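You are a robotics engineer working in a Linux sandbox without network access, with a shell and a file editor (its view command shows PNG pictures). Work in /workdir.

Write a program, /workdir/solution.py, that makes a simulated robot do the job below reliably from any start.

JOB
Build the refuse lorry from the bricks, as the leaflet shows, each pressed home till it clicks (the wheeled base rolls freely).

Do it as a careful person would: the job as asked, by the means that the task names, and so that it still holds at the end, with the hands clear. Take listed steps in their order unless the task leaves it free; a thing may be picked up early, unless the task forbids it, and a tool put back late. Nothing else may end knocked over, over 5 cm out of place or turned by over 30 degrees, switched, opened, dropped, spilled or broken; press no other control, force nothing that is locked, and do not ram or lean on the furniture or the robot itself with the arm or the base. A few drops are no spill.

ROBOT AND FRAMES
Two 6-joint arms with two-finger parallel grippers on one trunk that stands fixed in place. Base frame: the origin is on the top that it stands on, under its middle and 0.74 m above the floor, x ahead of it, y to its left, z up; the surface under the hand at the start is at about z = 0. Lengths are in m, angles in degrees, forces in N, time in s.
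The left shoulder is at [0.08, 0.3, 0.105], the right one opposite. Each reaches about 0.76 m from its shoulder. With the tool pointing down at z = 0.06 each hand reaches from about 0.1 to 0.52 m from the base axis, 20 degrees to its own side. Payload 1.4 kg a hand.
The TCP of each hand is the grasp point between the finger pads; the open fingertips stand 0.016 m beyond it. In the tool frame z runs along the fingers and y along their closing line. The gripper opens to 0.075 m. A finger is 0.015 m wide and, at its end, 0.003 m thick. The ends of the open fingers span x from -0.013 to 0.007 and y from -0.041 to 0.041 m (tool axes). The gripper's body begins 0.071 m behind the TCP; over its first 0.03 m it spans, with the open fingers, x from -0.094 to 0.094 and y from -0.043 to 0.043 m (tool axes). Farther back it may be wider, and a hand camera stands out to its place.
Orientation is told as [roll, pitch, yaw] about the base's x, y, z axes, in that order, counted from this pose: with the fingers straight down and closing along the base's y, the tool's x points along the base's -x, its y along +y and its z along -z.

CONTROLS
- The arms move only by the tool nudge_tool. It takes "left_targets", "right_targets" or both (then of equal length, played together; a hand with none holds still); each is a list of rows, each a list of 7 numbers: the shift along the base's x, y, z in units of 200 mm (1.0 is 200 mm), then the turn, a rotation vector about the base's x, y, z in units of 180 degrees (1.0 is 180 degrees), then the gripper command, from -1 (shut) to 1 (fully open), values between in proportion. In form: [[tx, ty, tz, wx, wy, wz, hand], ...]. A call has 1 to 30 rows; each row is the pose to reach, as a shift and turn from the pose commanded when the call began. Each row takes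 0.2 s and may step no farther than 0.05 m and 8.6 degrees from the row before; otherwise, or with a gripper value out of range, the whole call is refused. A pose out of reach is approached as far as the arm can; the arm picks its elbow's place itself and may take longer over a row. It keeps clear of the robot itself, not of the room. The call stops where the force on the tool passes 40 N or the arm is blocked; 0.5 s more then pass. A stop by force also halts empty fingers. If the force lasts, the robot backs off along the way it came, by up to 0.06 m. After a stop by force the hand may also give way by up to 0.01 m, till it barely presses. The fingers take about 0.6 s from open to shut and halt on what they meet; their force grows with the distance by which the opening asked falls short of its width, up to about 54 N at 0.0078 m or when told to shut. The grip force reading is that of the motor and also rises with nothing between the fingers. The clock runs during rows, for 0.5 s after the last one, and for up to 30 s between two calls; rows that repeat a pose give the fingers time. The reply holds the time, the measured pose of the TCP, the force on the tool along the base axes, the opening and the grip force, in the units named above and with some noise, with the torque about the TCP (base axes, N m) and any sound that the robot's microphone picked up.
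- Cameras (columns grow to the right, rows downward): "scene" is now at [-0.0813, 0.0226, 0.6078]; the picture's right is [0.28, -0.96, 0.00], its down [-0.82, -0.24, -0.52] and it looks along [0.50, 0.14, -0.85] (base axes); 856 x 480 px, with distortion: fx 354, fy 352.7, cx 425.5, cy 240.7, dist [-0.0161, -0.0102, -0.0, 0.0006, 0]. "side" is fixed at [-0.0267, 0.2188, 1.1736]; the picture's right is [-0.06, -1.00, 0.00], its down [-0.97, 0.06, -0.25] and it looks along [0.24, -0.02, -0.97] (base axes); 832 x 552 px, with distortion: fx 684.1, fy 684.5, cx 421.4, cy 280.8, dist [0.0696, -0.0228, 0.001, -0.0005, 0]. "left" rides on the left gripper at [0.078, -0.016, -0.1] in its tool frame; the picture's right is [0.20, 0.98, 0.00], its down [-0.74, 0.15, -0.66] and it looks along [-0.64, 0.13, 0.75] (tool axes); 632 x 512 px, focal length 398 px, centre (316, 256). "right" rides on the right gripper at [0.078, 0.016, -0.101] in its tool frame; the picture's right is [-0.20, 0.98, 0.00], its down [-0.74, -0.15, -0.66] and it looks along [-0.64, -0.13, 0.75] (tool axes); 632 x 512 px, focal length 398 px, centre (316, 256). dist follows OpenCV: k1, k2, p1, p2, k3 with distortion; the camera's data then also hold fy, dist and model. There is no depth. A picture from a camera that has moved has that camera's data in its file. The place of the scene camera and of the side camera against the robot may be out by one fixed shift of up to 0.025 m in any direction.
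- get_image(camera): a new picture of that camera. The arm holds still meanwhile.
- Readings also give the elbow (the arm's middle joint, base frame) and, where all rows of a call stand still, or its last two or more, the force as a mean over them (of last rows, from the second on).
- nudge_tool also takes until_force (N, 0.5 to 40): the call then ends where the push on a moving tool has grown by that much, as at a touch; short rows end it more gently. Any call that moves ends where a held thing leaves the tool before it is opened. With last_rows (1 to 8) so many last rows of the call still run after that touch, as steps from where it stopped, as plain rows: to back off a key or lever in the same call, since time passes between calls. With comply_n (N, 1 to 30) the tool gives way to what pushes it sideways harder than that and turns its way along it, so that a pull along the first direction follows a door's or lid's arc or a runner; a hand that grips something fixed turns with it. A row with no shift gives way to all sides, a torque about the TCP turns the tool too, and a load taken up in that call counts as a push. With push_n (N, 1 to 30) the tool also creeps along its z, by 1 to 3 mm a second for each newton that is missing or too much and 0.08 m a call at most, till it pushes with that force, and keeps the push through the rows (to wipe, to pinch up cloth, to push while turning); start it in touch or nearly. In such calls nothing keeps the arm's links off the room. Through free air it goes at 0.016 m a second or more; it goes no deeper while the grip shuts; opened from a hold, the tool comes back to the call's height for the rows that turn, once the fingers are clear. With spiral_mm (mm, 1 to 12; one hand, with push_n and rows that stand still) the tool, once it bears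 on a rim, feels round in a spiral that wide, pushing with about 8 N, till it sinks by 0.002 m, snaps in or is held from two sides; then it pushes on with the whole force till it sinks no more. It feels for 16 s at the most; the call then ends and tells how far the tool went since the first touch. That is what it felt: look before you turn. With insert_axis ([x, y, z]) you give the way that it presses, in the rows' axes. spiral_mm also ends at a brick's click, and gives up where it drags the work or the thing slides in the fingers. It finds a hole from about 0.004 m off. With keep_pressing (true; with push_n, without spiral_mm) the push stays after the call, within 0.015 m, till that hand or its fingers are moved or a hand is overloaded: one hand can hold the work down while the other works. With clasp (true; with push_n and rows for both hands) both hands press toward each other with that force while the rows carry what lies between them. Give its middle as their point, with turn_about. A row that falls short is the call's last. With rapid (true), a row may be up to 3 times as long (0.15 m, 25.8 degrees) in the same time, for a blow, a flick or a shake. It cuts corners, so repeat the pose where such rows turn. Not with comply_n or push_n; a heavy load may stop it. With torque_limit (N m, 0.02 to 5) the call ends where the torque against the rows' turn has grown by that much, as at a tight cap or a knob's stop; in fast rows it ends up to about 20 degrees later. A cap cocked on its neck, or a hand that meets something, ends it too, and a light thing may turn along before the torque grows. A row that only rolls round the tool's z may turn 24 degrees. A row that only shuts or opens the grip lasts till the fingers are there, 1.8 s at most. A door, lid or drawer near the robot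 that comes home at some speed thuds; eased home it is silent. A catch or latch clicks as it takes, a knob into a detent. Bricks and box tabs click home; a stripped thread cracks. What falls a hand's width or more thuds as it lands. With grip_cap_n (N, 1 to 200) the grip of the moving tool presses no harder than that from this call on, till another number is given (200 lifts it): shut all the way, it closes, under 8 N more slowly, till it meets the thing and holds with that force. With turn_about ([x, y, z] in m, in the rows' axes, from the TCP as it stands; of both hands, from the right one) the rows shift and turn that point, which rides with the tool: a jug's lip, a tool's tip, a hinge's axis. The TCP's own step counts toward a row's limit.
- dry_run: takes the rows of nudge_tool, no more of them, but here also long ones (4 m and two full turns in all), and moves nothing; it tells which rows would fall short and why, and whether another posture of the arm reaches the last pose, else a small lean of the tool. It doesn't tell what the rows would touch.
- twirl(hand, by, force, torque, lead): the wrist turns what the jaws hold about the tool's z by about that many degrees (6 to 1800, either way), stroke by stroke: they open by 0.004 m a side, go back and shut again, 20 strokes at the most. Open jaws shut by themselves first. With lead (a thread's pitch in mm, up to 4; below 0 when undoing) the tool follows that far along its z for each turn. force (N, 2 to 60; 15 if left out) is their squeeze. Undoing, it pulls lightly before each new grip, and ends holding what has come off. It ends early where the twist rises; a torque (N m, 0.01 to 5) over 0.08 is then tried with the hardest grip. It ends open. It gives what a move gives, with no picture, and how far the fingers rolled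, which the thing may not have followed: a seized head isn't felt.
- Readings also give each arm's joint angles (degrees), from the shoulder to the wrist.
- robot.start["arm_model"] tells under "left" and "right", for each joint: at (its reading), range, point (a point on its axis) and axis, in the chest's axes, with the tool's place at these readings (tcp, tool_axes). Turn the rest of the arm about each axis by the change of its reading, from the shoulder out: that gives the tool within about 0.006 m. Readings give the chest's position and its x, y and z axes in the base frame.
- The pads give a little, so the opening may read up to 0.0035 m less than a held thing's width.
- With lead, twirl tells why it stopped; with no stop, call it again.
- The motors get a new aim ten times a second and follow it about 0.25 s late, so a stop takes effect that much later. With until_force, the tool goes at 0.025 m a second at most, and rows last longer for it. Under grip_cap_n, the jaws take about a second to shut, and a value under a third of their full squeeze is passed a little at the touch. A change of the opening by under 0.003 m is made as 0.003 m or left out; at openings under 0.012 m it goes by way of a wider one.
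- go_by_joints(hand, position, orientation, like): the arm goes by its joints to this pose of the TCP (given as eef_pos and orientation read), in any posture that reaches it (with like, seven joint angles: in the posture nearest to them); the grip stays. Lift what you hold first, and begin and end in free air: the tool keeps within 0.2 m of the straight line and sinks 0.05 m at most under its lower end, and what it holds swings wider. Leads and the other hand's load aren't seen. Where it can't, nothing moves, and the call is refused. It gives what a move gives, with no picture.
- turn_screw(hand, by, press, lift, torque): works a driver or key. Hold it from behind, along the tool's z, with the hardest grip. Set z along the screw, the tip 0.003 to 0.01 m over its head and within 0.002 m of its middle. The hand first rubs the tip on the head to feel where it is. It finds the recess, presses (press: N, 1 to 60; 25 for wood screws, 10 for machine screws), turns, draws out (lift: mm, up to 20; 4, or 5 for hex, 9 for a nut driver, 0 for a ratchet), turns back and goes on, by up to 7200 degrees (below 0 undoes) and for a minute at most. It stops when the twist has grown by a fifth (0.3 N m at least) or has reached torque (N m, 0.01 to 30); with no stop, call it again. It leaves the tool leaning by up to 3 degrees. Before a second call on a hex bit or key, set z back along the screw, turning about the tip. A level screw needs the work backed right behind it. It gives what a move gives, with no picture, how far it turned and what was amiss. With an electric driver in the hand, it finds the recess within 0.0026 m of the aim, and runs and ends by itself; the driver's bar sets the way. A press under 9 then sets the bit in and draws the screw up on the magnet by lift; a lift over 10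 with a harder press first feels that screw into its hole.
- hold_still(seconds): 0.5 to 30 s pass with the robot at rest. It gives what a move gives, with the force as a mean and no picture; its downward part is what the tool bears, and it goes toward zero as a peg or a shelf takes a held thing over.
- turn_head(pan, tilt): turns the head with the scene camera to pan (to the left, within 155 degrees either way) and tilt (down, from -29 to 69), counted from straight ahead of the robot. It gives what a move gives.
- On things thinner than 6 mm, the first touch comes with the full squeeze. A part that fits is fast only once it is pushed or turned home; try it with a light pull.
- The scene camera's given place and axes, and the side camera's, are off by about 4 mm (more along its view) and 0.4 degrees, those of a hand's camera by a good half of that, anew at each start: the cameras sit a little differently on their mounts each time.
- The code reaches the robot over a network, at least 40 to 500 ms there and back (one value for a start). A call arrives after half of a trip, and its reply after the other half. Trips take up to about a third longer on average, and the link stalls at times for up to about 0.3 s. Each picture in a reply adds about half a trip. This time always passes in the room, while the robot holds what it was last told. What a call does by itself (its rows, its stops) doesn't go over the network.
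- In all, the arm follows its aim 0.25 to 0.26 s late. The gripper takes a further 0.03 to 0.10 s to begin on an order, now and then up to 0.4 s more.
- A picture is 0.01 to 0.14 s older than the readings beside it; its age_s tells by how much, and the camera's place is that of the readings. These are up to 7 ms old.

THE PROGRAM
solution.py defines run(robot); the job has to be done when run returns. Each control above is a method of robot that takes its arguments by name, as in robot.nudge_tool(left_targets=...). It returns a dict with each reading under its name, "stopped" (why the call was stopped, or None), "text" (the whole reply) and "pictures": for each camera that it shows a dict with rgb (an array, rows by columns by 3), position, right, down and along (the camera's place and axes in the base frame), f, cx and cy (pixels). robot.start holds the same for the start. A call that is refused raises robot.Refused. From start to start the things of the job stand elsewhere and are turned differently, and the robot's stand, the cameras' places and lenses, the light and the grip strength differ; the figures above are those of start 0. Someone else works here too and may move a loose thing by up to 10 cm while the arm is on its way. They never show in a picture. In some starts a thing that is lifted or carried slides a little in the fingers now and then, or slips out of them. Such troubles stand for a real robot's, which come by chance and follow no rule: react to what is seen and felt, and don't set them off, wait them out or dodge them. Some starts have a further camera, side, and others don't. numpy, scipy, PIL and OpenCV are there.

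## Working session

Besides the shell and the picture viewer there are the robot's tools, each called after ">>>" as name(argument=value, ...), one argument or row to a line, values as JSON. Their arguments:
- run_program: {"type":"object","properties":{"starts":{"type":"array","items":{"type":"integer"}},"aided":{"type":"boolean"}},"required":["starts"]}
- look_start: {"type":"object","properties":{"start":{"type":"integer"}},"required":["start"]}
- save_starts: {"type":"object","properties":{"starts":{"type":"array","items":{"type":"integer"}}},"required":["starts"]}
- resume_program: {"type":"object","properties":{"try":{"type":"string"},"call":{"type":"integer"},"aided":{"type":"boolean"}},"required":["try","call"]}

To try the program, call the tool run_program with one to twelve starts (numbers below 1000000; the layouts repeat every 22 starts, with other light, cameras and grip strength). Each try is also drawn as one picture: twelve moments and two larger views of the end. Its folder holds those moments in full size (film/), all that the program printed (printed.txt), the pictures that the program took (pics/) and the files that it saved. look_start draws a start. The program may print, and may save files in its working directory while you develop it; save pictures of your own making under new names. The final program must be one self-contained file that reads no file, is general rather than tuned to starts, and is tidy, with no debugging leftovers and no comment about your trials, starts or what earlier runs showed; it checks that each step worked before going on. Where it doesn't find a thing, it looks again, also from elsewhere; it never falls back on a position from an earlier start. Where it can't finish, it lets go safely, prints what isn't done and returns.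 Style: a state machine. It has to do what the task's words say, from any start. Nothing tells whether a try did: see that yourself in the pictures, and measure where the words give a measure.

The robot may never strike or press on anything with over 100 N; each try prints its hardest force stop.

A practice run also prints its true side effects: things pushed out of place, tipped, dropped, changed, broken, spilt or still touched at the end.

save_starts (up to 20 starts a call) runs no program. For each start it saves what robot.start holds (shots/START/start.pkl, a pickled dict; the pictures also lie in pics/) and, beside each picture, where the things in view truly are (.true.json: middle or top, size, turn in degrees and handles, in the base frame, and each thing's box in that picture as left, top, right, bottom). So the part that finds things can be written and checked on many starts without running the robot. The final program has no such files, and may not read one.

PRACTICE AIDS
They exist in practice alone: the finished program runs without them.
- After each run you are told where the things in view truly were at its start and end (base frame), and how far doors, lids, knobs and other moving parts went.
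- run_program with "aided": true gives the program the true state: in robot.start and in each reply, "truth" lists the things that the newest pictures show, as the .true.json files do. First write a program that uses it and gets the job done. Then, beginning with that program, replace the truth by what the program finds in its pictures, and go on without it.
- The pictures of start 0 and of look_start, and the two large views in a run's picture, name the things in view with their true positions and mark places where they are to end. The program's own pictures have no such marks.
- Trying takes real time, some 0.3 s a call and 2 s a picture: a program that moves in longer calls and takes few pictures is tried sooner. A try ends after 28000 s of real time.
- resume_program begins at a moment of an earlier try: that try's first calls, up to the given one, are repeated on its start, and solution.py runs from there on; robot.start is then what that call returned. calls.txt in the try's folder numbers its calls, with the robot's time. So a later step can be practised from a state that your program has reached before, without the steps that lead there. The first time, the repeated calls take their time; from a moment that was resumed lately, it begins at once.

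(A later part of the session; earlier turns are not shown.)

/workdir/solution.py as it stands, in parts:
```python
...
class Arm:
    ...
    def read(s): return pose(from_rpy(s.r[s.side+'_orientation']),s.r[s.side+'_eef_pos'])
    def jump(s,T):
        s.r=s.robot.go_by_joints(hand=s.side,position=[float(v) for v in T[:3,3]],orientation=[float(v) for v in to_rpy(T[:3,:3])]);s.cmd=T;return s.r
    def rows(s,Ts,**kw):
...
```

```bash
cd /workdir
cd dev/src; cat > 10_geometry.py <<'E'
"""Builds the refuse lorry of the leaflet from the loose bricks on the table."""
import itertools

import cv2
import numpy as np
from scipy.spatial import ConvexHull
from scipy.spatial.transform import Rotation

MM = 0.001
DEG = np.pi / 180
UP = np.array([0.0, 0.0, 1.0])
DOWN = np.diag([-1.0, 1.0, -1.0])


# ---------------------------------------------------------------- geometry

def rx(a):
    c, s = np.cos(a), np.sin(a)
    return np.array([[1, 0, 0], [0, c, -s], [0, s, c]])


def ry(a):
    c, s = np.cos(a), np.sin(a)
    return np.array([[c, 0, s], [0, 1, 0], [-s, 0, c]])


def rz(a):
    c, s = np.cos(a), np.sin(a)
    return np.array([[c, -s, 0], [s, c, 0], [0, 0, 1]])


def pose(rotation=None, place=(0, 0, 0)):
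    T = np.eye(4)
    if rotation is not None:
        T[:3, :3] = rotation
    T[:3, 3] = place
    return T


def shift(x=0.0, y=0.0, z=0.0):
    return pose(None, (x, y, z))


def flat(x, y, yaw):
    return pose(rz(yaw), (x, y, 0))


def inv(T):
    return pose(T[:3, :3].T, -T[:3, :3].T @ T[:3, 3])


def apply(T, points):
    return np.asarray(points) @ T[:3, :3].T + T[:3, 3]


def rotvec(R):
    return Rotation.from_matrix(R).as_rotvec()


def exp6(x):
    return pose(cv2.Rodrigues(np.array(x[3:], float))[0], x[:3])


def log6(T):
    return np.r_[T[:3, 3], rotvec(T[:3, :3])]


def adjoint(T):
    """Carries a small motion (shift, turn) from the frame T into T's parent."""
    R, p = T[:3, :3], T[:3, 3]
    A = np.zeros((6, 6))
    A[:3, :3] = A[3:, 3:] = R
    A[:3, 3:] = np.array([[0, -p[2], p[1]], [p[2], 0, -p[0]], [-p[1], p[0], 0]]) @ R
    return A


def yaw_of(T):
    return np.arctan2(T[1, 0], T[0, 0])


def wrap(a, period=2 * np.pi):
    return (a + period / 2) % period - period / 2


def unit(v):
    return v / (np.linalg.norm(v, axis=-1, keepdims=True) + 1e-12)


def between(A, B, t):
    """The pose a share t of the way from A to B."""
    return A @ exp6(log6(inv(A) @ B) * t)


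def box(x0, x1, y0, y1, z0, z1):
    return np.array(list(itertools.product((x0, x1), (y0, y1), (z0, z1))), float)


class Solid:
    """A convex body, kept as its corners and its bounding planes."""

    def __init__(self, corners, planes=None):
        self.corners = np.asarray(corners, float)
        if planes is None:
            planes = np.unique(ConvexHull(self.corners).equations.round(6), axis=0)
        self.planes = planes

    def moved(self, T):
        normals = self.planes[:, :3] @ T[:3, :3].T
        return Solid(apply(T, self.corners), np.c_[normals, self.planes[:, 3] - normals @ T[:3, 3]])

    def distance(self, points):
        """How far the points lie outside (a lower bound); negative inside."""
        return (points @ self.planes[:, :3].T + self.planes[:, 3]).max(-1)

    def hides(self, points, eye, grow):
        room = grow - (points @ self.planes[:, :3].T + self.planes[:, 3])
        rate = (eye - points) @ self.planes[:, :3].T
        t = room / np.where(np.abs(rate) < 1e-12, 1e-12, rate)
        return np.where(rate < 0, t, 0).max(1) < np.where(rate >= 0, t, 1).min(1)

E
cat > 20_parts.py <<'E'

# ---------------------------------------------------------------- the parts and the leaflet's steps

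PITCH, BRICK, PLATE, DECK = 16 * MM, 19.2 * MM, 6.4 * MM, 31.6 * MM
STUD, STUD_OUTER, STUD_INNER, SEAM = 4.2 * MM, 4.7 * MM, 2.8 * MM, 0.1 * MM


class Shape:
    """Sample points on a thing's edges, and the convex bodies it is made of.

    Its origin is the middle of its underside, and x runs along its length.
    """

    def __init__(self):
        self.points, self.tangents, self.brighter = np.zeros((3, 0, 3))
        self.solids, self.studs = [], []

    def add(self, points, tangents, brighter=0.0):
        self.points = np.r_[self.points, points]
        self.tangents = np.r_[self.tangents, np.broadcast_to(tangents, points.shape)]
        self.brighter = np.r_[self.brighter, np.broadcast_to(brighter, points.shape)]

    def line(self, a, b):
        count = max(1, int(np.linalg.norm(b - a) / (1.5 * MM)))
        self.add(a + np.outer((np.arange(count) + 0.5) / count, b - a), unit(b - a))

    def loop(self, corners):
        for a, b in zip(corners, np.roll(corners, 1, axis=0)):
            self.line(a, b)

    def ring(self, T, radius, count, outside=0):
        """A circle round the z axis of T; outside is +1 or -1 where that side is brighter or darker."""
        a = (np.arange(count) + 0.5) * 2 * np.pi / count
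        out = np.c_[np.cos(a), np.sin(a), 0 * a] @ T[:3, :3].T
        self.add(T[:3, 3] + radius * out, np.cross(T[:3, 2], out), outside * out)
        return T[:3, 3] + radius * out

    def prism(self, half_length, profile):
        ends = [np.array([[s * half_length, y, z] for y, z in profile]) for s in (-1, 1)]
        for end in ends:
            self.loop(end)
        for a, b in zip(*ends):
            self.line(a, b)
        self.solids.append(Solid(np.vstack(ends)))

    def block(self, half_length, half_width, low, high):
        self.prism(half_length, [(-half_width, low), (half_width, low), (half_width, high), (-half_width, high)])

    def cylinder(self, T, radius, height, count):
        rims = [self.ring(T @ shift(z=z), radius, count)[::count // 16] for z in (0, height)]
        self.solids.append(Solid(np.vstack(rims)))

    def stud_grid(self, columns, rows, z, y=0.0):
        for i, j in itertools.product(range(columns), range(rows)):
            top = shift((i - (columns - 1) / 2) * PITCH, y + (j - (rows - 1) / 2) * PITCH, z + STUD)
            self.ring(top, STUD_INNER, 12, 1)
            self.ring(top, STUD_OUTER, 12, -1)
            self.studs.append(top[:3, 3])

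    def joined(self, other, T):
        """This shape with another one set on it at T; edges that end up buried are left out."""
        whole = Shape()
        solids = [s.moved(T) for s in other.solids]
        keep = np.min([s.distance(self.points) for s in solids], axis=0) > -1 * MM
        whole.add(self.points[keep], self.tangents[keep], self.brighter[keep])
        points = apply(T, other.points)
        fresh = np.min([s.distance(points) for s in self.solids], axis=0) > 0.5 * MM
        whole.add(points[fresh], other.tangents[fresh] @ T[:3, :3].T, other.brighter[fresh] @ T[:3, :3].T)
        whole.solids = self.solids + solids
        whole.studs = [p for p in self.studs if min(s.distance(p) for s in solids) > 0]
        whole.studs += [apply(T, p) for p in other.studs]
        return whole


class Kind:
    """A sort of part: its colour, size, shape and the turn after which it looks the same."""

    def __init__(self, name, colour, columns, rows, height, form="brick"):
        self.name, self.colour, self.height, self.form = name, colour, height, form
        self.length, self.width = columns * PITCH, rows * PITCH
        self.period = 2 * np.pi if form == "slope" else np.pi / 2 if columns == rows else np.pi
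        self.shape = shape = Shape()
        x, y = self.length / 2 - SEAM, self.width / 2 - SEAM
        if form == "slope":
            shape.prism(x, [(-y, 0), (y, 0), (y, height), (0, height), (-y, 3.4 * MM)])
            shape.stud_grid(columns, 1, height, PITCH / 2)
            return
        if form == "round":
            shape.cylinder(pose(), x, height, 64)
        elif form == "base":
            shape.block(x, y, height - 9.6 * MM, height)
            for along, side in itertools.product((-1, 1), (-1, 1)):
                hub = pose(rx(-side * np.pi / 2), (along * 48 * MM, side * 33 * MM, 14 * MM))
                shape.cylinder(hub, 14 * MM, 12 * MM, 16)
        else:
            shape.block(x, y, 0, height)
        if form != "tile":
            shape.stud_grid(columns, rows, height)


BASE = Kind("wheeled base", "dark", 8, 4, DECK, "base")
GREEN = Kind("green 2x4 brick", "green", 4, 2, BRICK)
SLOPE = Kind("green sloped brick", "green", 4, 2, BRICK, "slope")
BLACK_PLATE = Kind("black plate", "dark", 4, 2, PLATE)
WHITE_PLATE = Kind("white plate", "white", 4, 2, PLATE)
WINDOW = Kind("window frame", "white", 4, 1, 2 * BRICK, "window")
ORANGE = Kind("orange 2x4 brick", "orange", 4, 2, BRICK)
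ORANGE_SLIM = Kind("orange 1x4 brick", "orange", 4, 1, BRICK)
ORANGE_PLATE = Kind("orange plate", "orange", 4, 2, PLATE)
GREY_TILE = Kind("grey tile", "grey", 4, 2, PLATE, "tile")
BLUE = Kind("blue 2x2 brick", "blue", 2, 2, BRICK)
BEACON = Kind("yellow round brick", "yellow", 2, 2, BRICK, "round")
YELLOW_TILE = Kind("yellow tile", "yellow", 2, 2, PLATE, "tile")
KINDS = [BASE, GREEN, SLOPE, BLACK_PLATE, WHITE_PLATE, WINDOW, ORANGE, ORANGE_SLIM, ORANGE_PLATE,
         GREY_TILE, BLUE, BEACON, YELLOW_TILE]

# The leaflet: step, part, place in studs from the middle of the base, height in plates, turn.
LEAFLET = [
    (2, GREEN, 0, -1, 0, 0), (2, GREEN, 0, 1, 0, 0),
    (3, BLACK_PLATE, -3, 0, 0, 90), (3, BLACK_PLATE, 3, 0, 0, 90),
    (4, ORANGE, 3, 0, 1, 90), (4, WHITE_PLATE, 1, 0, 3, 90), (4, WHITE_PLATE, -1, 0, 3, 90),
    (5, GREEN, 0, -1, 4, 0), (5, GREEN, 0, 1, 4, 0),
    (6, GREEN, 1, 0, 7, 90), (6, SLOPE, -1, 0, 7, -90),
    (7, ORANGE_SLIM, 2.5, 0, 4, 90), (7, ORANGE_SLIM, 2.5, 0, 7, 90), (7, WINDOW, 3.5, 0, 4, 90),
    (8, GREY_TILE, 1, 0, 10, 90), (8, ORANGE_PLATE, 3, 0, 10, 90),
    (9, BLUE, -3, 0, 1, 90), (9, BLUE, -3, 0, 4, 90),
    (10, YELLOW_TILE, -3, 0, 7, 90), (10, BEACON, 3, 0, 11, 90),
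]


def slot_pose(entry):
    _, _, x, y, level, turn = entry
    return pose(rz(turn * DEG), (x * PITCH, y * PITCH, DECK + level * PLATE))

E
cat > 30_vision.py <<'E'

# ---------------------------------------------------------------- fitting shapes to pictures

class Fit:
    """A shape's pose in a camera's frame, how sure it is, and how well the edges agree."""

    def __init__(self, seen, information, score, share):
        self.seen, self.information, self.score, self.share = seen, information, score, share


class View:
    """One picture, free of distortion, with the means to fit shapes to its edges."""

    MARGIN = 100

    def __init__(self, picture):
        self.focal = picture["f"]
        self.centre = np.array([picture["cx"], picture["cy"]]) - 0.5
        self.rgb = np.ascontiguousarray(picture["rgb"])
        self.height, self.width = self.rgb.shape[:2]
        if picture.get("dist") is not None:
            ideal = np.array([[self.focal, 0, self.centre[0]], [0, self.focal, self.centre[1]], [0, 0, 1]])
            real = ideal.copy()
            real[1, 1] = picture.get("fy", self.focal)
            self.rgb = cv2.undistort(self.rgb, real, np.array(picture["dist"], float), None, ideal)
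        u, _, v = np.linalg.svd(np.c_[picture["right"], picture["down"], picture["along"]])
        self.stated = self.camera = pose(u @ v, picture["position"])
        self.tone = np.log(cv2.GaussianBlur(self.rgb.astype(np.float32), (0, 0), 0.7) + 25)
        self.last_row = self.height - 4
        self.screens = []
        self._maps = None

    def project(self, points):
        return points[..., :2] / np.maximum(points[..., 2:], 1e-3) * self.focal + self.centre

    def rays(self, pixels):
        pixels = np.asarray(pixels, float)
        return np.concatenate([(pixels - self.centre) / self.focal, np.ones_like(pixels[..., :1])], -1)

    def on_level(self, pixels, z=0.0):
        rays = self.rays(pixels) @ self.camera[:3, :3].T
        return self.camera[:3, 3] + rays * (z - self.camera[2, 3]) / np.minimum(rays[..., 2:], -1e-3)

    def visible(self, shape, seen, screens=()):
        """The samples of a shape that face the camera, and those among them that nothing screens."""
        eye = inv(seen)[:3, 3]
        index = np.arange(len(shape.points))
        for solid in shape.solids:
            index = index[~solid.hides(shape.points[index], eye, -0.15 * MM)]
        if shape.studs:
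            index = index[~behind_studs(shape.points[index], np.array(shape.studs), eye)]
        facing = len(index)
        pixels = self.project(apply(seen, shape.points[index]))
        index = index[(pixels > 3).all(1) & (pixels < [self.width - 4, self.last_row]).all(1)]
        for solid in list(self.screens) + list(screens):
            index = index[~solid.hides(apply(seen, shape.points[index]), np.zeros(3), 1 * MM)]
        return index, facing

    def edges_near(self, shape, index, seen, reach):
        """For each sample: its point, the edge's normal, the way to the nearest edge, and its strength."""
        points = apply(seen, shape.points[index])
        pixels = self.project(points)
        along = unit(self.project(points + shape.tangents[index] @ seen[:3, :3].T * 1e-4) - pixels)
        normals = np.c_[-along[:, 1], along[:, 0]]
        brighter = self.project(points + shape.brighter[index] @ seen[:3, :3].T * 1e-4) - pixels
        sign = np.sign((brighter * normals).sum(1))[:, None]
        steps = np.arange(-reach - 1, reach + 1.01, 0.5)
        grid = (pixels[:, None] + steps[None, :, None] * normals[:, None]).astype(np.float32)
        profile = cv2.remap(self.tone, grid[..., 0], grid[..., 1], cv2.INTER_LINEAR,
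                            borderMode=cv2.BORDER_REPLICATE)
        change, steps = profile[:, 2:] - profile[:, :-2], steps[1:-1]
        slope = np.where(sign != 0, np.maximum(change.sum(2) * sign / 3 ** 0.5, 0), np.linalg.norm(change, axis=2))
        peaks = (slope[:, 1:-1] >= slope[:, :-2]) & (slope[:, 1:-1] > slope[:, 2:])
        merit = peaks * np.sqrt(slope[:, 1:-1]) * np.exp(-(steps[1:-1] / reach) ** 2)
        best, row = merit.argmax(1) + 1, np.arange(len(index))
        before, top, after = slope[row, best - 1], slope[row, best], slope[row, best + 1]
        strength = (merit.max(1) > 0) * top ** 2 / (top ** 2 + 0.05 ** 2)
        offset = steps[best] + 0.25 * (before - after) / np.minimum(before - 2 * top + after, -1e-6)
        return points, normals, np.where(strength > 0, offset, 0), strength

    def fit(self, shape, seen, reaches=(5, 4, 3, 2, 2), prior=None, screens=()):
        """Pulls a shape on to the picture's edges; prior is a pose and the information that it carries."""
        centre, weight = prior or (seen, np.diag([1e3] * 3 + [1.0] * 3))
        for turn, reach in enumerate(reaches):
            if turn in (0, len(reaches) - 2):
                index, facing = self.visible(shape, seen, screens)
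                if len(index) < 30:
                    return Fit(seen, np.zeros((6, 6)), 0.0, 0.0)
            points, normals, offset, strength = self.edges_near(shape, index, seen, reach)
            pull = np.c_[normals, -(normals * points[:, :2]).sum(1) / points[:, 2]] * self.focal / points[:, 2:]
            pull = pull @ seen[:3, :3]
            J = np.c_[pull, np.cross(shape.points[index], pull)]
            step, home = np.zeros(6), log6(inv(seen) @ centre)
            for _ in range(3):
                trust = 0.25 * strength / (1 + ((offset - J @ step) / (0.25 * reach)) ** 2)
                information = J.T @ (J * trust[:, None])
                step = np.linalg.solve(information + weight, J.T @ (trust * offset) + weight @ home)
            seen = seen @ exp6(step)
        score = np.mean(strength * np.exp(-((offset - J @ step) / 1.2) ** 2))
        return Fit(seen, information, score, len(index) / facing)

    def edge_maps(self):
        """Edge strength in eight directions, at half size and with a blank margin."""
        if self._maps is None:
            gx, gy = cv2.Sobel(self.tone, -1, 1, 0) / 8, cv2.Sobel(self.tone, -1, 0, 1) / 8
            xx, xy, yy = (np.einsum("ijk,ijk->ij", a, b) for a, b in ((gx, gx), (gx, gy), (gy, gy)))
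            scale = 1 / (xx + yy + 0.04 ** 2)
            cos, sin, total = (xx - yy) * scale, 2 * xy * scale, (xx + yy) * scale
            maps = []
            for a in np.arange(8, dtype=np.float32) * np.float32(np.pi / 4):
                strength = np.maximum(cos * np.cos(a) + sin * np.sin(a) - 0.3 * total, 0) / 0.7
                strength = cv2.dilate(strength, np.ones((3, 3)))
                maps.append(np.pad(cv2.resize(strength, None, fx=0.5, fy=0.5, interpolation=cv2.INTER_AREA),
                                   self.MARGIN))
            self._maps = np.array(maps, np.float32)
        return self._maps

    def slide(self, shape, seen, reach, screens=()):
        """Slides a shape across the picture, up to reach pixels, to where it covers most edges."""
        maps, radius = self.edge_maps(), int(min(reach, 90) / 2)
        index, _ = self.visible(shape, seen, screens)
        if len(index) < 30:
            return 0.0, seen
        index = index[np.linspace(0, len(index) - 1, min(300, len(index))).astype(int)]
        points = apply(seen, shape.points[index])
        pixels = self.project(points)
        along = self.project(points + shape.tangents[index] @ seen[:3, :3].T * 1e-4) - pixels
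        bins = np.round(np.arctan2(along[:, 0], -along[:, 1]) / (np.pi / 8)).astype(int) % 8
        size = 2 * radius + 1
        votes = np.zeros((size, size), np.float32)
        for b, (u, v) in zip(bins, np.round((pixels - 0.5) / 2).astype(int) + self.MARGIN - radius):
            votes += maps[b, v:v + size, u:u + size]
        v, u = np.unravel_index(votes.argmax(), votes.shape)
        middle = pixels.mean(0)
        old, new = unit(self.rays(middle)), unit(self.rays(middle + 2 * np.array([u - radius, v - radius])))
        return votes.max() / len(index), exp6(np.r_[0, 0, 0, np.cross(old, new)]) @ seen


def behind_studs(points, tops, eye):
    """Which points the studs with these tops hide from the eye."""
    rays = eye - points
    rise = np.maximum(rays[:, 2:], 1e-6)
    low = np.maximum((tops[:, 2] - STUD - points[:, 2:]) / rise, 0)
    high = (tops[:, 2] - points[:, 2:]) / rise
    gap = tops[None, :, :2] - points[:, None, :2]
    nearest = (gap * rays[:, None, :2]).sum(2) / ((rays[:, :2] ** 2).sum(1, keepdims=True) + 1e-12)
    miss = gap - np.clip(nearest, low, np.maximum(high, low))[..., None] * rays[:, None, :2]
    return (((miss ** 2).sum(2) < STUD_OUTER ** 2) & (high * rise > 0.3 * MM)).any(1)

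E
cat > 40_kinematics.py <<'E'

# ---------------------------------------------------------------- the arm's kinematics and its calibration

# Joints: swing, shoulder, elbow, wrist pitch, wrist roll, twist.
# At zero the upper arm is upright, the forearm level and the tool points down.
LOWEST = np.array([-140, -86, -86, -176, -86, -116]) * DEG
HIGHEST = np.array([140, 116, 76, -3, 86, 116]) * DEG
STIFFNESS = np.array([80.0, 80.0, 80.0, 10.0, 10.0, 10.0])
FRICTION_LAG = np.array([0.4, 0.95, 0.75, 0.62, 0.66, 0.6]) * DEG
UPPER_ARM, FOREARM = np.array([0, 0, 0.264]), np.array([0.245, 0, 0.06])
WRIST, HAND = np.array([0, 0, -0.074]), np.array([-0.044, 0, -0.1663])
SHOULDER_OUT = 0.02
TIP, OPENING = 16 * MM, 75 * MM


def chain(q, foot):
    """Points on the six joint axes, the axes, and the pose of the TCP."""
    swung = rz(q[0])
    shoulder = foot + swung[:, 0] * SHOULDER_OUT
    elbow = shoulder + swung @ ry(q[1]) @ UPPER_ARM
    wrist = elbow + swung @ ry(q[1] + q[2]) @ FOREARM
    pitched = swung @ ry(q[1] + q[2] + q[3])
    knuckle = wrist + pitched @ WRIST
    R = pitched @ rx(q[4]) @ rz(q[5])
    points = np.array([foot, shoulder, elbow, wrist, knuckle, knuckle])
    axes = np.array([UP, swung[:, 1], swung[:, 1], swung[:, 1], pitched[:, 0], R[:, 2]])
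    return points, axes, pose(R @ DOWN, knuckle + R @ HAND)


def forward(q, foot):
    return chain(q, foot)[2]


def jacobian(q, foot, point):
    points, axes, _ = chain(q, foot)
    return np.vstack([np.cross(axes, point - points).T, axes.T])


def inverse(T, foot):
    """The joint angles for a pose of the TCP, or None where it is beyond the arm's length."""
    R = T[:3, :3] @ DOWN
    knuckle = T[:3, 3] - R @ HAND - foot
    swing = np.arctan2(knuckle[1], knuckle[0])
    R = rz(-swing) @ R
    pitch = np.arctan2(R[0, 2], R[2, 2])
    out = np.hypot(knuckle[0], knuckle[1]) - SHOULDER_OUT - WRIST[2] * np.sin(pitch)
    high = knuckle[2] - WRIST[2] * np.cos(pitch)
    upper, fore, span = UPPER_ARM[2], np.hypot(FOREARM[0], FOREARM[2]), np.hypot(out, high)
    if not upper - fore < span < upper + fore:
        return None
    shoulder = np.arctan2(out, high) - np.arccos((upper ** 2 + span ** 2 - fore ** 2) / (2 * upper * span))
    elbow = np.arccos((span ** 2 - upper ** 2 - fore ** 2) / (2 * upper * fore)) - np.arctan2(FOREARM[0], FOREARM[2])
    return np.array([swing, shoulder, elbow, pitch - shoulder - elbow,
                     -np.arcsin(np.clip(R[1, 2], -1, 1)), np.arctan2(R[1, 0], R[1, 1])])


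def finger_solids(gap):
    """The two fingers in the tool frame, each as a slim end and a thick root."""
    end = [(7, 0, 16), (7, 3, 16), (-7.5, 0, 16), (-7.5, 3, 16), (7, 0.5, -15), (7, 7, -15), (-31, 1, -15), (-31, 4, -15)]
    root = end[4:] + [(7, 3, -65), (7, 24, -65), (7, 24, -50), (-60, 3, -52), (-60, 12, -52), (-60, 3, -71), (-60, 20, -71)]
    return [Solid(np.array(part) * [MM, side * MM, MM] + [0, side * gap / 2, 0])
            for side in (-1, 1) for part in (end, root)]


class Calibration:
    """How the hand and its camera truly lie for given joint readings.

    The unknowns are the joints' offsets, their sag under the arm's weight, the play of the
    swing joint and the camera's seat. They follow from sights of things that rest on the table.
    """

    SPREAD = np.r_[np.array([1.5, 1.5, 1.5, 3, 3, 3, 1.0, 1.0, 0.7, 0.1]) * DEG, [2.5 * MM] * 3, [0.3 * DEG] * 3]
    EXPECTED = np.r_[np.zeros(9), -0.18 * DEG, np.zeros(6)]
    JITTER = np.array([0.1, 0.1, 0.12, 0.15, 0.12, 0.1]) * DEG
    FLOOR = np.array([0.3 * MM] * 3 + [0.15 * DEG] * 3)

    def __init__(self, foot, mount):
        self.foot, self.stated_mount = foot, mount
        self.values = self.EXPECTED.copy()
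        self.covariance = np.diag(self.SPREAD ** 2)
        self.tracks = []

    @staticmethod
    def terms(q, slack):
        """The joint errors that each of the first ten unknowns brings about."""
        A = np.zeros((6, 10))
        A[:, :6] = np.eye(6)
        A[1, 6] = np.sin(q[1]) - 0.4
        A[2, 7] = np.cos(q[1] + q[2]) - 0.9
        A[3, 8] = np.sin(q[1] + q[2] + q[3])
        A[0, 9] = slack
        return A

    def error(self, q, slack=0.0):
        return self.terms(q, slack) @ self.values[:10]

    def mount(self):
        return self.stated_mount @ exp6(self.values[10:])

    def tool(self, q, slack=0.0):
        return forward(q + self.error(q, slack), self.foot)

    def readings_for(self, T):
        q = inverse(T, self.foot)
        return None if q is None else q - self.error(q - self.error(q))

    def sight(self, q, slack, seen):
        """A sighted thing's pose, and how the joints and the unknowns move it in its own frame."""
        place = self.tool(q, slack) @ self.mount() @ seen
        turn = np.kron(np.eye(2), place[:3, :3].T)
        by_joints = turn @ jacobian(q + self.error(q, slack), self.foot, place[:3, 3])
        return place, by_joints, np.c_[by_joints @ self.terms(q, slack), adjoint(inv(seen))]

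    def spread(self, q, slack, seen, learned=True):
        """The covariance of a pose in the camera's frame that is foretold from the readings."""
        _, by_joints, by_values = self.sight(q, slack, seen)
        covariance = by_joints @ np.diag(self.JITTER ** 2) @ by_joints.T + np.diag(self.FLOOR ** 2)
        return covariance + learned * by_values @ self.covariance @ by_values.T

    def learn(self, track):
        """Takes in a track: the sights (q, slack, fit) of one upright thing that has not moved."""
        if not any(track is known for known in self.tracks):
            self.tracks.append(track)
        for _ in range(3):
            normal = np.diag(self.SPREAD ** -2.0)
            pull = normal @ (self.EXPECTED - self.values)
            for sights in self.tracks:
                extra_normal, extra_pull = self.evidence(sights)
                normal, pull = normal + extra_normal, pull + extra_pull
            self.covariance = np.linalg.inv(normal)
            step = self.covariance @ pull
            self.values = self.values + step
            if np.abs(step / self.SPREAD).max() < 0.05:
                break

    def evidence(self, sights):
        """The normal equations of one track, with the thing's place on the table eliminated."""
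        rows, rest = [], None
        for q, slack, fit in sights:
            place, _, by_values = self.sight(q, slack, fit.seen)
            rest = flat(place[0, 3], place[1, 3], yaw_of(place)) if rest is None else rest
            noise = np.linalg.inv(fit.information + 1e-3 * np.eye(6)) + self.spread(q, slack, fit.seen, False)
            whiten = np.linalg.inv(np.linalg.cholesky(noise))
            rows.append((whiten @ np.c_[by_values, -np.eye(6)[:, [0, 1, 5]]], -whiten @ log6(inv(rest) @ place)))
        count = len(self.values)
        trust = np.ones(len(rows))
        known = np.zeros((count + 3, count + 3))
        known[:count, :count] = np.linalg.inv(self.covariance)
        for _ in range(3):
            normal = sum(w * A.T @ A for w, (A, _) in zip(trust, rows))
            pull = sum(w * A.T @ b for w, (A, b) in zip(trust, rows))
            step = np.linalg.solve(normal + known, pull)
            trust = np.array([1 / (1 + ((A @ step - b) ** 2).sum() / 30) ** 2 for A, b in rows])
        across = normal[:count, count:] @ np.linalg.inv(normal[count:, count:])
        return normal[:count, :count] - across @ normal[count:, :count], pull[:count] - across @ pull[count:]

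E
cat > 50_arm.py <<'E'

# ---------------------------------------------------------------- one arm

class Trouble(Exception):
    """A step did not go as planned."""


def camera_pose(picture):
    u, _, v = np.linalg.svd(np.c_[picture["right"], picture["down"], picture["along"]])
    return pose(u @ v, picture["position"])


class Arm:
    """Moves one arm in terms of its joint readings, making up for the joints' friction."""

    def __init__(self, robot, side):
        self.robot, self.side = robot, side
        chest = np.array(robot.start["chest position"])
        self.foot = np.r_[robot.start["arm_model"][side]["point"][0][:2], 0] + [0, 0, chest[2]]
        self.slack, self.grip, self.held = 0.0, 1.0, None
        self.q = None
        self.take(robot.start)
        self.aim = self.q.copy()
        self.calibration = Calibration(self.foot, inv(self.stated) @ camera_pose(robot.start["pictures"][side]))

    def take(self, reply):
        roll, pitch, yaw = np.array(reply[self.side + "_orientation"]) * DEG
        self.stated = pose(rz(yaw) @ ry(pitch) @ rx(roll) @ DOWN, reply[self.side + "_eef_pos"])
        self.note(inverse(self.stated, self.foot))
        self.gap = reply[self.side + "_finger_gap"]
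        self.squeeze = reply[self.side + "_finger_force"]
        self.force = np.array(reply[self.side + "_contact_force"])
        self.reply = reply
        return reply

    def note(self, q):
        if self.q is not None:
            self.slack = float(np.clip(self.slack + (q[0] - self.q[0]) / (0.2 * DEG), -1, 1))
        self.q = q

    def tool(self):
        return self.calibration.tool(self.q, self.slack)

    def solve(self, T, margin=0.0):
        """The readings at which the TCP truly has the pose T, or None where it cannot."""
        q = self.calibration.readings_for(T)
        if q is None or (q < LOWEST + margin).any() or (q > HIGHEST - margin).any():
            return None
        return q

    def look(self):
        view = View(self.robot.get_image(camera=self.side)["pictures"][self.side])
        self.note(inverse(view.stated @ inv(self.calibration.stated_mount), self.foot))
        view.q, view.slack = self.q, self.slack
        mount = self.calibration.mount()
        view.camera = self.tool() @ mount
        view.screens = [solid.moved(inv(mount)) for solid in finger_solids(self.gap)]
        view.last_row = int(0.8 * view.height)
        return view

    def send(self, aims, **options):
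        """Plays joint aims, one a row, splitting rows and calls where they would be too long."""
        poses, last = [], self.aim
        for aim in aims:
            step = log6(inv(forward(last, self.foot)) @ forward(aim, self.foot))
            count = int(max(np.linalg.norm(step[:3]) / 0.042, np.linalg.norm(step[3:]) / (7.5 * DEG))) + 1
            poses += [last + (aim - last) * (i + 1) / count for i in range(count)]
            last = aim
        for first in range(0, len(poses), 30):
            origin, rows = forward(self.aim, self.foot), []
            for aim in poses[first:first + 30]:
                T = forward(aim, self.foot)
                row = np.r_[(T[:3, 3] - origin[:3, 3]) / 0.2, rotvec(T[:3, :3] @ origin[:3, :3].T) / np.pi, self.grip]
                rows.append([float(value) for value in row])
            reply = self.take(self.robot.nudge_tool(**{self.side + "_targets": rows}, **options))
            self.aim = aim
            if reply["stopped"] or "out of reach" in reply["text"]:
                print(reply["text"])
                raise Trouble(f"the {self.side} arm was stopped: {reply['stopped']}")
        return reply

    def follow(self, path):
        """Runs through joint readings; each aim leads by the lag of the joints that are on the move."""
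        aims, last, lead = [], self.q, np.zeros(6)
        for q in path:
            moving = np.abs(q - last) > 0.12 * DEG
            lead = np.where(moving, np.sign(q - last), lead)
            last = np.where(moving, q, last)
            aim = q + lead * FRICTION_LAG
            aim[0] += lead[0] * 0.18 * DEG
            aims.append(aim)
        return self.send(aims)

    def line(self, start, end, pace):
        """Joint readings along the straight way between two true poses."""
        step = log6(inv(start) @ end)
        count = int(max(np.linalg.norm(step[:3]) / pace, np.linalg.norm(step[3:]) / (6 * DEG))) + 1
        path = [self.solve(between(start, end, (i + 1) / count)) for i in range(count)]
        if any(q is None for q in path):
            raise Trouble("a pose is out of reach")
        return path

    def leaning(self, q, force, point):
        """The aim at which the arm, held at the readings q, presses with a force at a point."""
        return q + jacobian(q + self.calibration.error(q), self.foot, point)[:3].T @ force / STIFFNESS

    def open_to(self, gap, rows=3):
        self.grip = float(np.clip(2 * gap / OPENING - 1, -1, 1))
        return self.send([self.aim] * rows)

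E
cd ..; cat > build.py <<'E'
import sys,glob,os
here=os.path.dirname(os.path.abspath(__file__))
upto=int(os.environ.get('UPTO',99))
files=[f for f in sorted(glob.glob(here+'/src/[0-9][0-9]_*.py')) if int(os.path.basename(f)[:2])<=upto]
text=''.join(open(f).read() for f in files)
open(here+'/lib.py','w').write(text)
text=text.rstrip('\n')+'\n'+''.join('\n\n'+open(f).read() for f in sys.argv[1:])
open(os.environ.get('OUT',here+'/../solution.py'),'w').write(text)
E
cat > exp1.py <<'E'
import pickle,time
np.set_printoptions(precision=2,suppress=True,linewidth=200)
def show(T): return np.r_[T[:3,3]/MM,rotvec(T[:3,:3])/DEG].round(2)
def locate(arm,view,shape,W,wide,screens=()):
    seen=inv(view.camera)@W
    c=[view.slide(shape,seen@pose(rz(a*DEG),[0,0,z*MM]),70 if wide else 20,screens) for a in ((-4,0,4) if wide else (0,)) for z in ((-10,-5,0,5,10) if wide else (0,))]
    c.sort(key=lambda x:-x[0])
    return max((view.fit(shape,s,screens=screens) for _,s in c[:4]),key=lambda f:f.score)
def gaze(arm,c,twist,pitch=-10,roll=0,d=0.07):
    az=np.arctan2(*(c-arm.foot)[1::-1]);R=rz(az)@ry(pitch*DEG)@rx(roll*DEG)@rz(twist*DEG)@DOWN
    return pose(R,c-R@np.array([0.078-0.5*(0.1+d),0,d]))
def goto(arm,T):
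    q=arm.solve(T);q0=arm.q;n=int(np.abs(q-q0).max()/(7*DEG))+2
    arm.follow([q0+(q-q0)*(i+1)/n for i in range(n)])
def calibrate(arm,W):
    track=[]
    for k,(tw,p,r) in enumerate([(0,-10,0),(-50,-25,15),(-95,-8,-15),(-40,-5,-20),(40,-30,-15),(95,-8,15),(40,-5,20)]):
        goto(arm,gaze(arm,W[:3,3]+[0,0,DECK],tw,p,r));v=arm.look();f=locate(arm,v,BASE.shape,W,k<3)
        track.append((v.q,v.slack,f));arm.calibration.learn(track)
        P=arm.calibration.sight(v.q,v.slack,f.seen)[0];W=flat(P[0,3],P[1,3],yaw_of(P))
    print('cal',arm.calibration.values[:10]/DEG,arm.calibration.values[10:13]/MM,[round(t[2].score,2) for t in track])
    return W
def sounds(r): return [l for l in r['text'].split('\n') if 'sound' in l or 'click' in l or 'heard' in l]
def pick(arm,kind,t,h):
    W=flat(*t['centre'][:2],t['yaw']*DEG)
    G=pose(rz(np.pi/2)@DOWN,[0,0,h+TIP]);W=min([W,W@flat(0,0,np.pi)],key=lambda w:abs(inverse(w@G,arm.foot)[5]))
    goto(arm,W@shift(z=0.09)@G);arm.follow(arm.line(arm.tool(),W@shift(z=0.04)@G,0.02));v=arm.look();f=locate(arm,v,kind.shape,W,True);P=v.camera@f.seen;print('brick',show(inv(W)@P),round(f.score,2))
    W=flat(P[0,3],P[1,3],yaw_of(P))
    arm.follow(arm.line(arm.tool(),W@shift(z=0.025)@G,0.02)+arm.line(W@shift(z=0.025)@G,W@G,0.008));print('at',show(inv(W@G)@arm.tool()))
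    arm.open_to(0,5);print('gap',arm.gap,arm.squeeze)
    T=arm.tool();arm.follow(arm.line(T,shift(z=0.08)@T,0.02))
    v=arm.look();M=arm.calibration.mount();c=v.slide(kind.shape,inv(M)@inv(T)@W,20)[1];f=v.fit(kind.shape,c);H=M@f.seen;print('in hand',show(G@H),round(f.score,2))
    return H
def measure(arm,kind,lorry,W,H):
    v=arm.look();M=arm.calibration.mount();fh=v.fit(kind.shape,inv(M)@H,(3,3,2,2,2))
    fl=locate(arm,v,lorry,W,False,[s.moved(fh.seen) for s in kind.shape.solids])
    return v.camera@fl.seen,M@fh.seen,inv(fl.seen)@fh.seen,(round(fl.score,2),round(fh.score,2))
def run(robot):
    arm=Arm(robot,'left');tr=robot.start['truth']
    W=flat(*tr[0]['centre'][:2],tr[0]['yaw']*DEG);W=calibrate(arm,W)
    gs=sorted([t for t in tr if t['name']=='green two-by-four brick'],key=lambda t:abs(np.linalg.norm((t['centre']-arm.foot)[:2])-0.3))
    H=pick(arm,GREEN,gs[0],8*MM)
    if (inv(W)@np.r_[arm.foot,1])[1]>0: W=W@flat(0,0,np.pi)
    S=slot_pose(LEAFLET[1]);S=min([S,S@flat(0,0,np.pi)],key=lambda s:abs(inverse(W@s@inv(H),arm.foot)[5]))
    goto(arm,W@shift(z=0.05)@S@inv(H))
    for off in [(4,0),(3,0),(2,0),(0,3),(0,2),(0,-2),(1,1),(0,0)]:
        O=shift(off[0]*MM,off[1]*MM)
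        arm.follow(arm.line(arm.tool(),W@O@shift(z=0.02)@S@inv(H),0.01));W,H,rel,sc=measure(arm,GREEN,BASE.shape,W,H)
        arm.follow(arm.line(arm.tool(),W@O@shift(z=0.008)@S@inv(H),0.004));W,H,rel,sc=measure(arm,GREEN,BASE.shape,W,H);print(off,'hover',show(rel@inv(S)@shift(*S[:3,3]))-np.r_[S[:3,3]/MM,0,0,0],sc)
        T=arm.tool();r=arm.follow(arm.line(T,shift(z=-(rel[2,3]-S[2,3])+1*MM)@T,0.002));q=arm.aim.copy();W0=W
        for F in (0,4,12):
            if F: r=arm.send([arm.leaning(q,-UP*F,(W@S)[:3,3])]*3)
            W,H,rel,sc=measure(arm,GREEN,BASE.shape,W,H);print('  F',F,show(rel@inv(S)@shift(*S[:3,3]))-np.r_[S[:3,3]/MM,0,0,0],arm.force,'base',show(inv(W0)@W)[[0,1,5]],sounds(r))
            if rel[2,3]-S[2,3]<3*MM and off!=(0,0): break
        if off==(0,0):
            for F in (18,24,30):
                r=arm.send([arm.leaning(q,-UP*F,(W@S)[:3,3])]*3);W,H,rel,sc=measure(arm,GREEN,BASE.shape,W,H);print('  F',F,show(rel@inv(S)@shift(*S[:3,3]))-np.r_[S[:3,3]/MM,0,0,0],arm.force,sounds(r))
        arm.send([q,arm.q]);arm.follow(arm.line(arm.tool(),shift(z=0.025)@arm.tool(),0.01))
E
python3 build.py exp1.py; python3 -c "import lib"
```

```text
(no output)
```

>>> run_program(
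  starts=[9],
  aided=true,
)

```text
start 9: the program ran to its end; ended at 111 s after 124 calls; force stops 0; side effects: lorry is still touched; picture: runs/008_start9/film.png
truly, at the start (base frame, m): dark grey wheeled base middle [0.329, 0.262, 0.018], turned 81.0 degrees; green two-by-four brick middle [0.318, 0.416, 0.012], turned -102.0 degrees; green two-by-four brick middle [0.42, -0.027, 0.012], turned -99.0 degrees; black two-by-four building plate middle [0.47, -0.139, 0.005], turned -14.0 degrees; black two-by-four building plate middle [0.12, -0.053, 0.005], turned 154.0 degrees; orange two-by-four brick middle [0.42, 0.158, 0.012], turned -5.0 degrees; white two-by-four building plate middle [0.218, 0.646, 0.005], turned -152.0 degrees; white two-by-four building plate middle [0.445, 0.546, 0.005], turned -179.0 degrees; green two-by-four brick middle [0.369, 0.681, 0.012], turned 104.0 degrees; green two-by-four brick middle [0.24, 0.519, 0.012], turned -40.0 degrees; green two-by-four sloped brick middle [0.265, -0.027, 0.012], turned -60.0 degrees; green two-by-four brick middle [0.413, 0.091, 0.012], turned 43.0 degrees; orange one-by-four brick middle [0.425, 0.469, 0.012], turned -150.0 degrees; orange one-by-four brick middle [0.232, 0.286, 0.012], turned 129.0 degrees; white one-by-four window frame middle [0.213, 0.362, 0.021], turned -43.0 degrees; grey two-by-four building tile middle [0.45, 0.345, 0.003], turned -138.0 degrees
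truly, at the end (base frame, m): dark grey wheeled base middle [0.329, 0.265, 0.018], turned 81.0 degrees; green two-by-four brick middle [0.318, 0.416, 0.012], turned -102.0 degrees; green two-by-four brick middle [0.42, -0.027, 0.012], turned -99.0 degrees; black two-by-four building plate middle [0.47, -0.139, 0.005], turned -14.0 degrees; black two-by-four building plate middle [0.12, -0.053, 0.005], turned 154.0 degrees; orange two-by-four brick middle [0.42, 0.158, 0.012], turned -5.0 degrees; white two-by-four building plate middle [0.218, 0.646, 0.005], turned -152.0 degrees; white two-by-four building plate middle [0.445, 0.546, 0.005], turned -179.0 degrees; green two-by-four brick middle [0.369, 0.681, 0.012], turned 104.0 degrees; green two-by-four brick middle [0.343, 0.261, 0.07], turned -99.0 degrees; green two-by-four sloped brick middle [0.265, -0.027, 0.012], turned -60.0 degrees; green two-by-four brick middle [0.413, 0.091, 0.012], turned 43.0 degrees; orange one-by-four brick middle [0.425, 0.469, 0.012], turned -150.0 degrees; orange one-by-four brick middle [0.232, 0.286, 0.012], turned 129.0 degrees; white one-by-four window frame middle [0.213, 0.362, 0.021], turned -43.0 degrees; grey two-by-four building tile middle [0.45, 0.345, 0.003], turned -138.0 degrees
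-0.62 -0.02] []
  F 4 [ 1.06 -2.65  4.12 -0.15  0.01  0.58] [-0.1 -0.3  8.8] base [-0.03 -0.52 -0.01] []
  F 12 [ 1.03 -2.64  4.1  -0.14  0.02  0.59] [-0.9 -0.1 15.6] base [-0.45 -0.51 -0.08] []
(2, 0) hover [ 1.72 -0.08  6.43 -0.03  0.04 -0.06] (np.float64(0.86), np.float64(0.85))
  F 0 [ 1.67  0.1   4.07  0.05  0.03 -0.09] [ 0.1 -0.5  6.1] base [ 0.62 -0.38  0.07] []
  F 4 [ 1.66  0.09  3.98  0.01  0.24 -0.07] [0.2 0.4 8.7] base [ 0.37 -0.22  0.04] []
  F 12 [ 1.68  0.08  4.    0.02  0.18 -0.15] [-0.5  0.3 15.6] base [0.29 0.15 0.03] []
(0, 3) hover [ 0.21  2.2   7.9  -0.24  0.2  -0.09] (np.float64(0.86), np.float64(0.85))
  F 0 [ 0.18  2.88  4.06 -0.05  0.17 -0.12] [-1.  -0.6  3.2] base [ 0.11 -0.58  0.02] []
  F 4 [ 0.16  2.86  4.03 -0.09  0.13 -0.08] [-0.8  0.6  8.7] base [ 0.05 -0.56  0.05] []
  F 12 [ 0.14  2.81  4.03 -0.17  0.05  0.02] [ 0.6 -0.3 15.7] base [-0.86 -0.23  0.04] []
(0, 2) hover [ 0.97  2.77  7.9   0.06  0.01 -0.14] (np.float64(0.85), np.float64(0.85))
  F 0 [ 0.96  3.23  4.07  0.11  0.06 -0.1 ] [ 1.  -0.6  5.2] base [-0.34 -0.37 -0.01] []
  F 4 [0.88 3.25 4.08 0.12 0.09 0.23] [ 1.2 -0.8 10.5] base [-2.14 -0.51 -0.09] []
  F 12 [0.86 3.26 4.06 0.09 0.08 0.25] [ 0.8 -1.  16.5] base [-2.44 -0.37 -0.08] []
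(0, -2) hover [-0.52 -1.46  8.33  0.21  0.07 -0.26] (np.float64(0.85), np.float64(0.86))
  F 0 [-2.   -0.07  4.04  0.52  0.06  0.14] [ 2.  -0.5  4.3] base [-0.03 -0.87 -0.04] []
  F 4 [-2.   -0.09  4.02  0.51  0.    0.14] [ 0.4 -0.8  9.2] base [-0.06 -0.81 -0.03] []
  F 12 [-2.02 -0.07  3.93  0.42  0.02  0.17] [ 2.2 -0.5 17.8] base [-0.33 -0.88 -0.01] []
(1, 1) hover [-0.03  0.85  8.06 -0.23 -0.1   0.12] (np.float64(0.86), np.float64(0.85))
  F 0 [-0.75  0.92  4.04 -0.26 -0.06  0.3 ] [ 1.2 -0.4  4.9] base [ 0.35 -0.48 -0.13] []
  F 4 [-0.77  0.93  3.98 -0.24  0.01  0.33] [ 0.9 -0.2  8.7] base [-0.01 -0.43 -0.12] []
  F 12 [-0.75  0.93  4.   -0.25  0.02  0.35] [ 0.2  0.8 14. ] base [-0.66 -0.35 -0.06] []
(0, 0) hover [ 0.6  -0.9   8.07 -0.08  0.05  0.11] (np.float64(0.85), np.float64(0.86))
  F 0 [ 1.21 -1.84  4.1  -0.2   0.06 -0.03] [-0.4  0.2  5.1] base [0.18 0.23 0.07] []
  F 4 [ 1.23 -1.86  4.07 -0.19  0.13 -0.05] [ 0.7  0.1 10.5] base [0.13 0.26 0.07] []
  F 12 [ 1.21 -1.88  4.1  -0.17  0.12 -0.18] [-0.2  0.4 16.6] base [0.71 0.06 0.04] []
  F 18 [ 1.2  -1.88  4.11 -0.12  0.15 -0.17] [-1.5  0.7 20.9] []
  F 24 [ 1.17 -1.86  4.07 -0.11  0.19 -0.14] [-0.4  0.6 26. ] []
  F 30 [ 1.19 -1.86  4.06 -0.11  0.16 -0.16] [-2.7 -0.3 29.4] []
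```

```bash
cd /workdir; head -16 runs/008_start9/printed.txt | cut -c1-220; python3 - <<'E'
import cv2,numpy as np,glob
fs=sorted(glob.glob('runs/008_start9/pics/*_left.png'))
ims=[cv2.imread(f)[:400] for f in (fs[9],fs[-1])]
cv2.imwrite('dev/t.png',np.hstack(ims))
E
```

```text
cal [-0.1  -0.4   1.16  2.46  0.41 -0.72 -0.41 -0.08 -0.2  -0.21] [-3.23  0.57 -1.38] [np.float64(0.88), np.float64(0.86), np.float64(0.84), np.float64(0.87), np.float64(0.86), np.float64(0.88), np.float64(0.84)]
brick [-14.01  -7.1    0.33   0.83   1.5   -0.45] 0.85
at [ 2.48  2.03  0.16 -0.04  0.21 -0.12]
gap 0.0627 56.0
in hand [-0.32 -0.81  2.13  0.26  1.56  0.2 ] 0.77
(4, 0) hover [ 4.39  0.41  6.5   0.04 -0.11  0.11] (np.float64(0.86), np.float64(0.85))
  F 0 [ 4.84  1.92  4.16  0.37 -0.01 -0.22] [ 1.3 -0.1  5.2] base [ 1.27 -0.19  0.05] []
  F 4 [ 4.84  1.91  4.17  0.39  0.02 -0.21] [ 2.2  0.3 10.6] base [ 1.26 -0.2   0.05] []
  F 12 [ 4.82  1.89  4.16  0.34  0.04 -0.21] [ 0.8  0.5 16.5] base [ 1.42 -0.3   0.03] []
(3, 0) hover [ 2.69 -1.67  8.49 -0.21  0.01  0.22] (np.float64(0.86), np.float64(0.85))
  F 0 [ 1.03 -2.65  4.11 -0.15  0.06  0.58] [ 0.1 -0.2  5.2] base [-0.03 -0.62 -0.02] []
  F 4 [ 1.06 -2.65  4.12 -0.15  0.01  0.58] [-0.1 -0.3  8.8] base [-0.03 -0.52 -0.01] []
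  F 12 [ 1.03 -2.64  4.1  -0.14  0.02  0.59] [-0.9 -0.1 15.6] base [-0.45 -0.51 -0.08] []
(2, 0) hover [ 1.72 -0.08  6.43 -0.03  0.04 -0.06] (np.float64(0.86), np.float64(0.85))
  F 0 [ 1.67  0.1   4.07  0.05  0.03 -0.09] [ 0.1 -0.5  6.1] base [ 0.62 -0.38  0.07] []
  F 4 [ 1.66  0.09  3.98  0.01  0.24 -0.07] [0.2 0.4 8.7] base [ 0.37 -0.22  0.04] []
```

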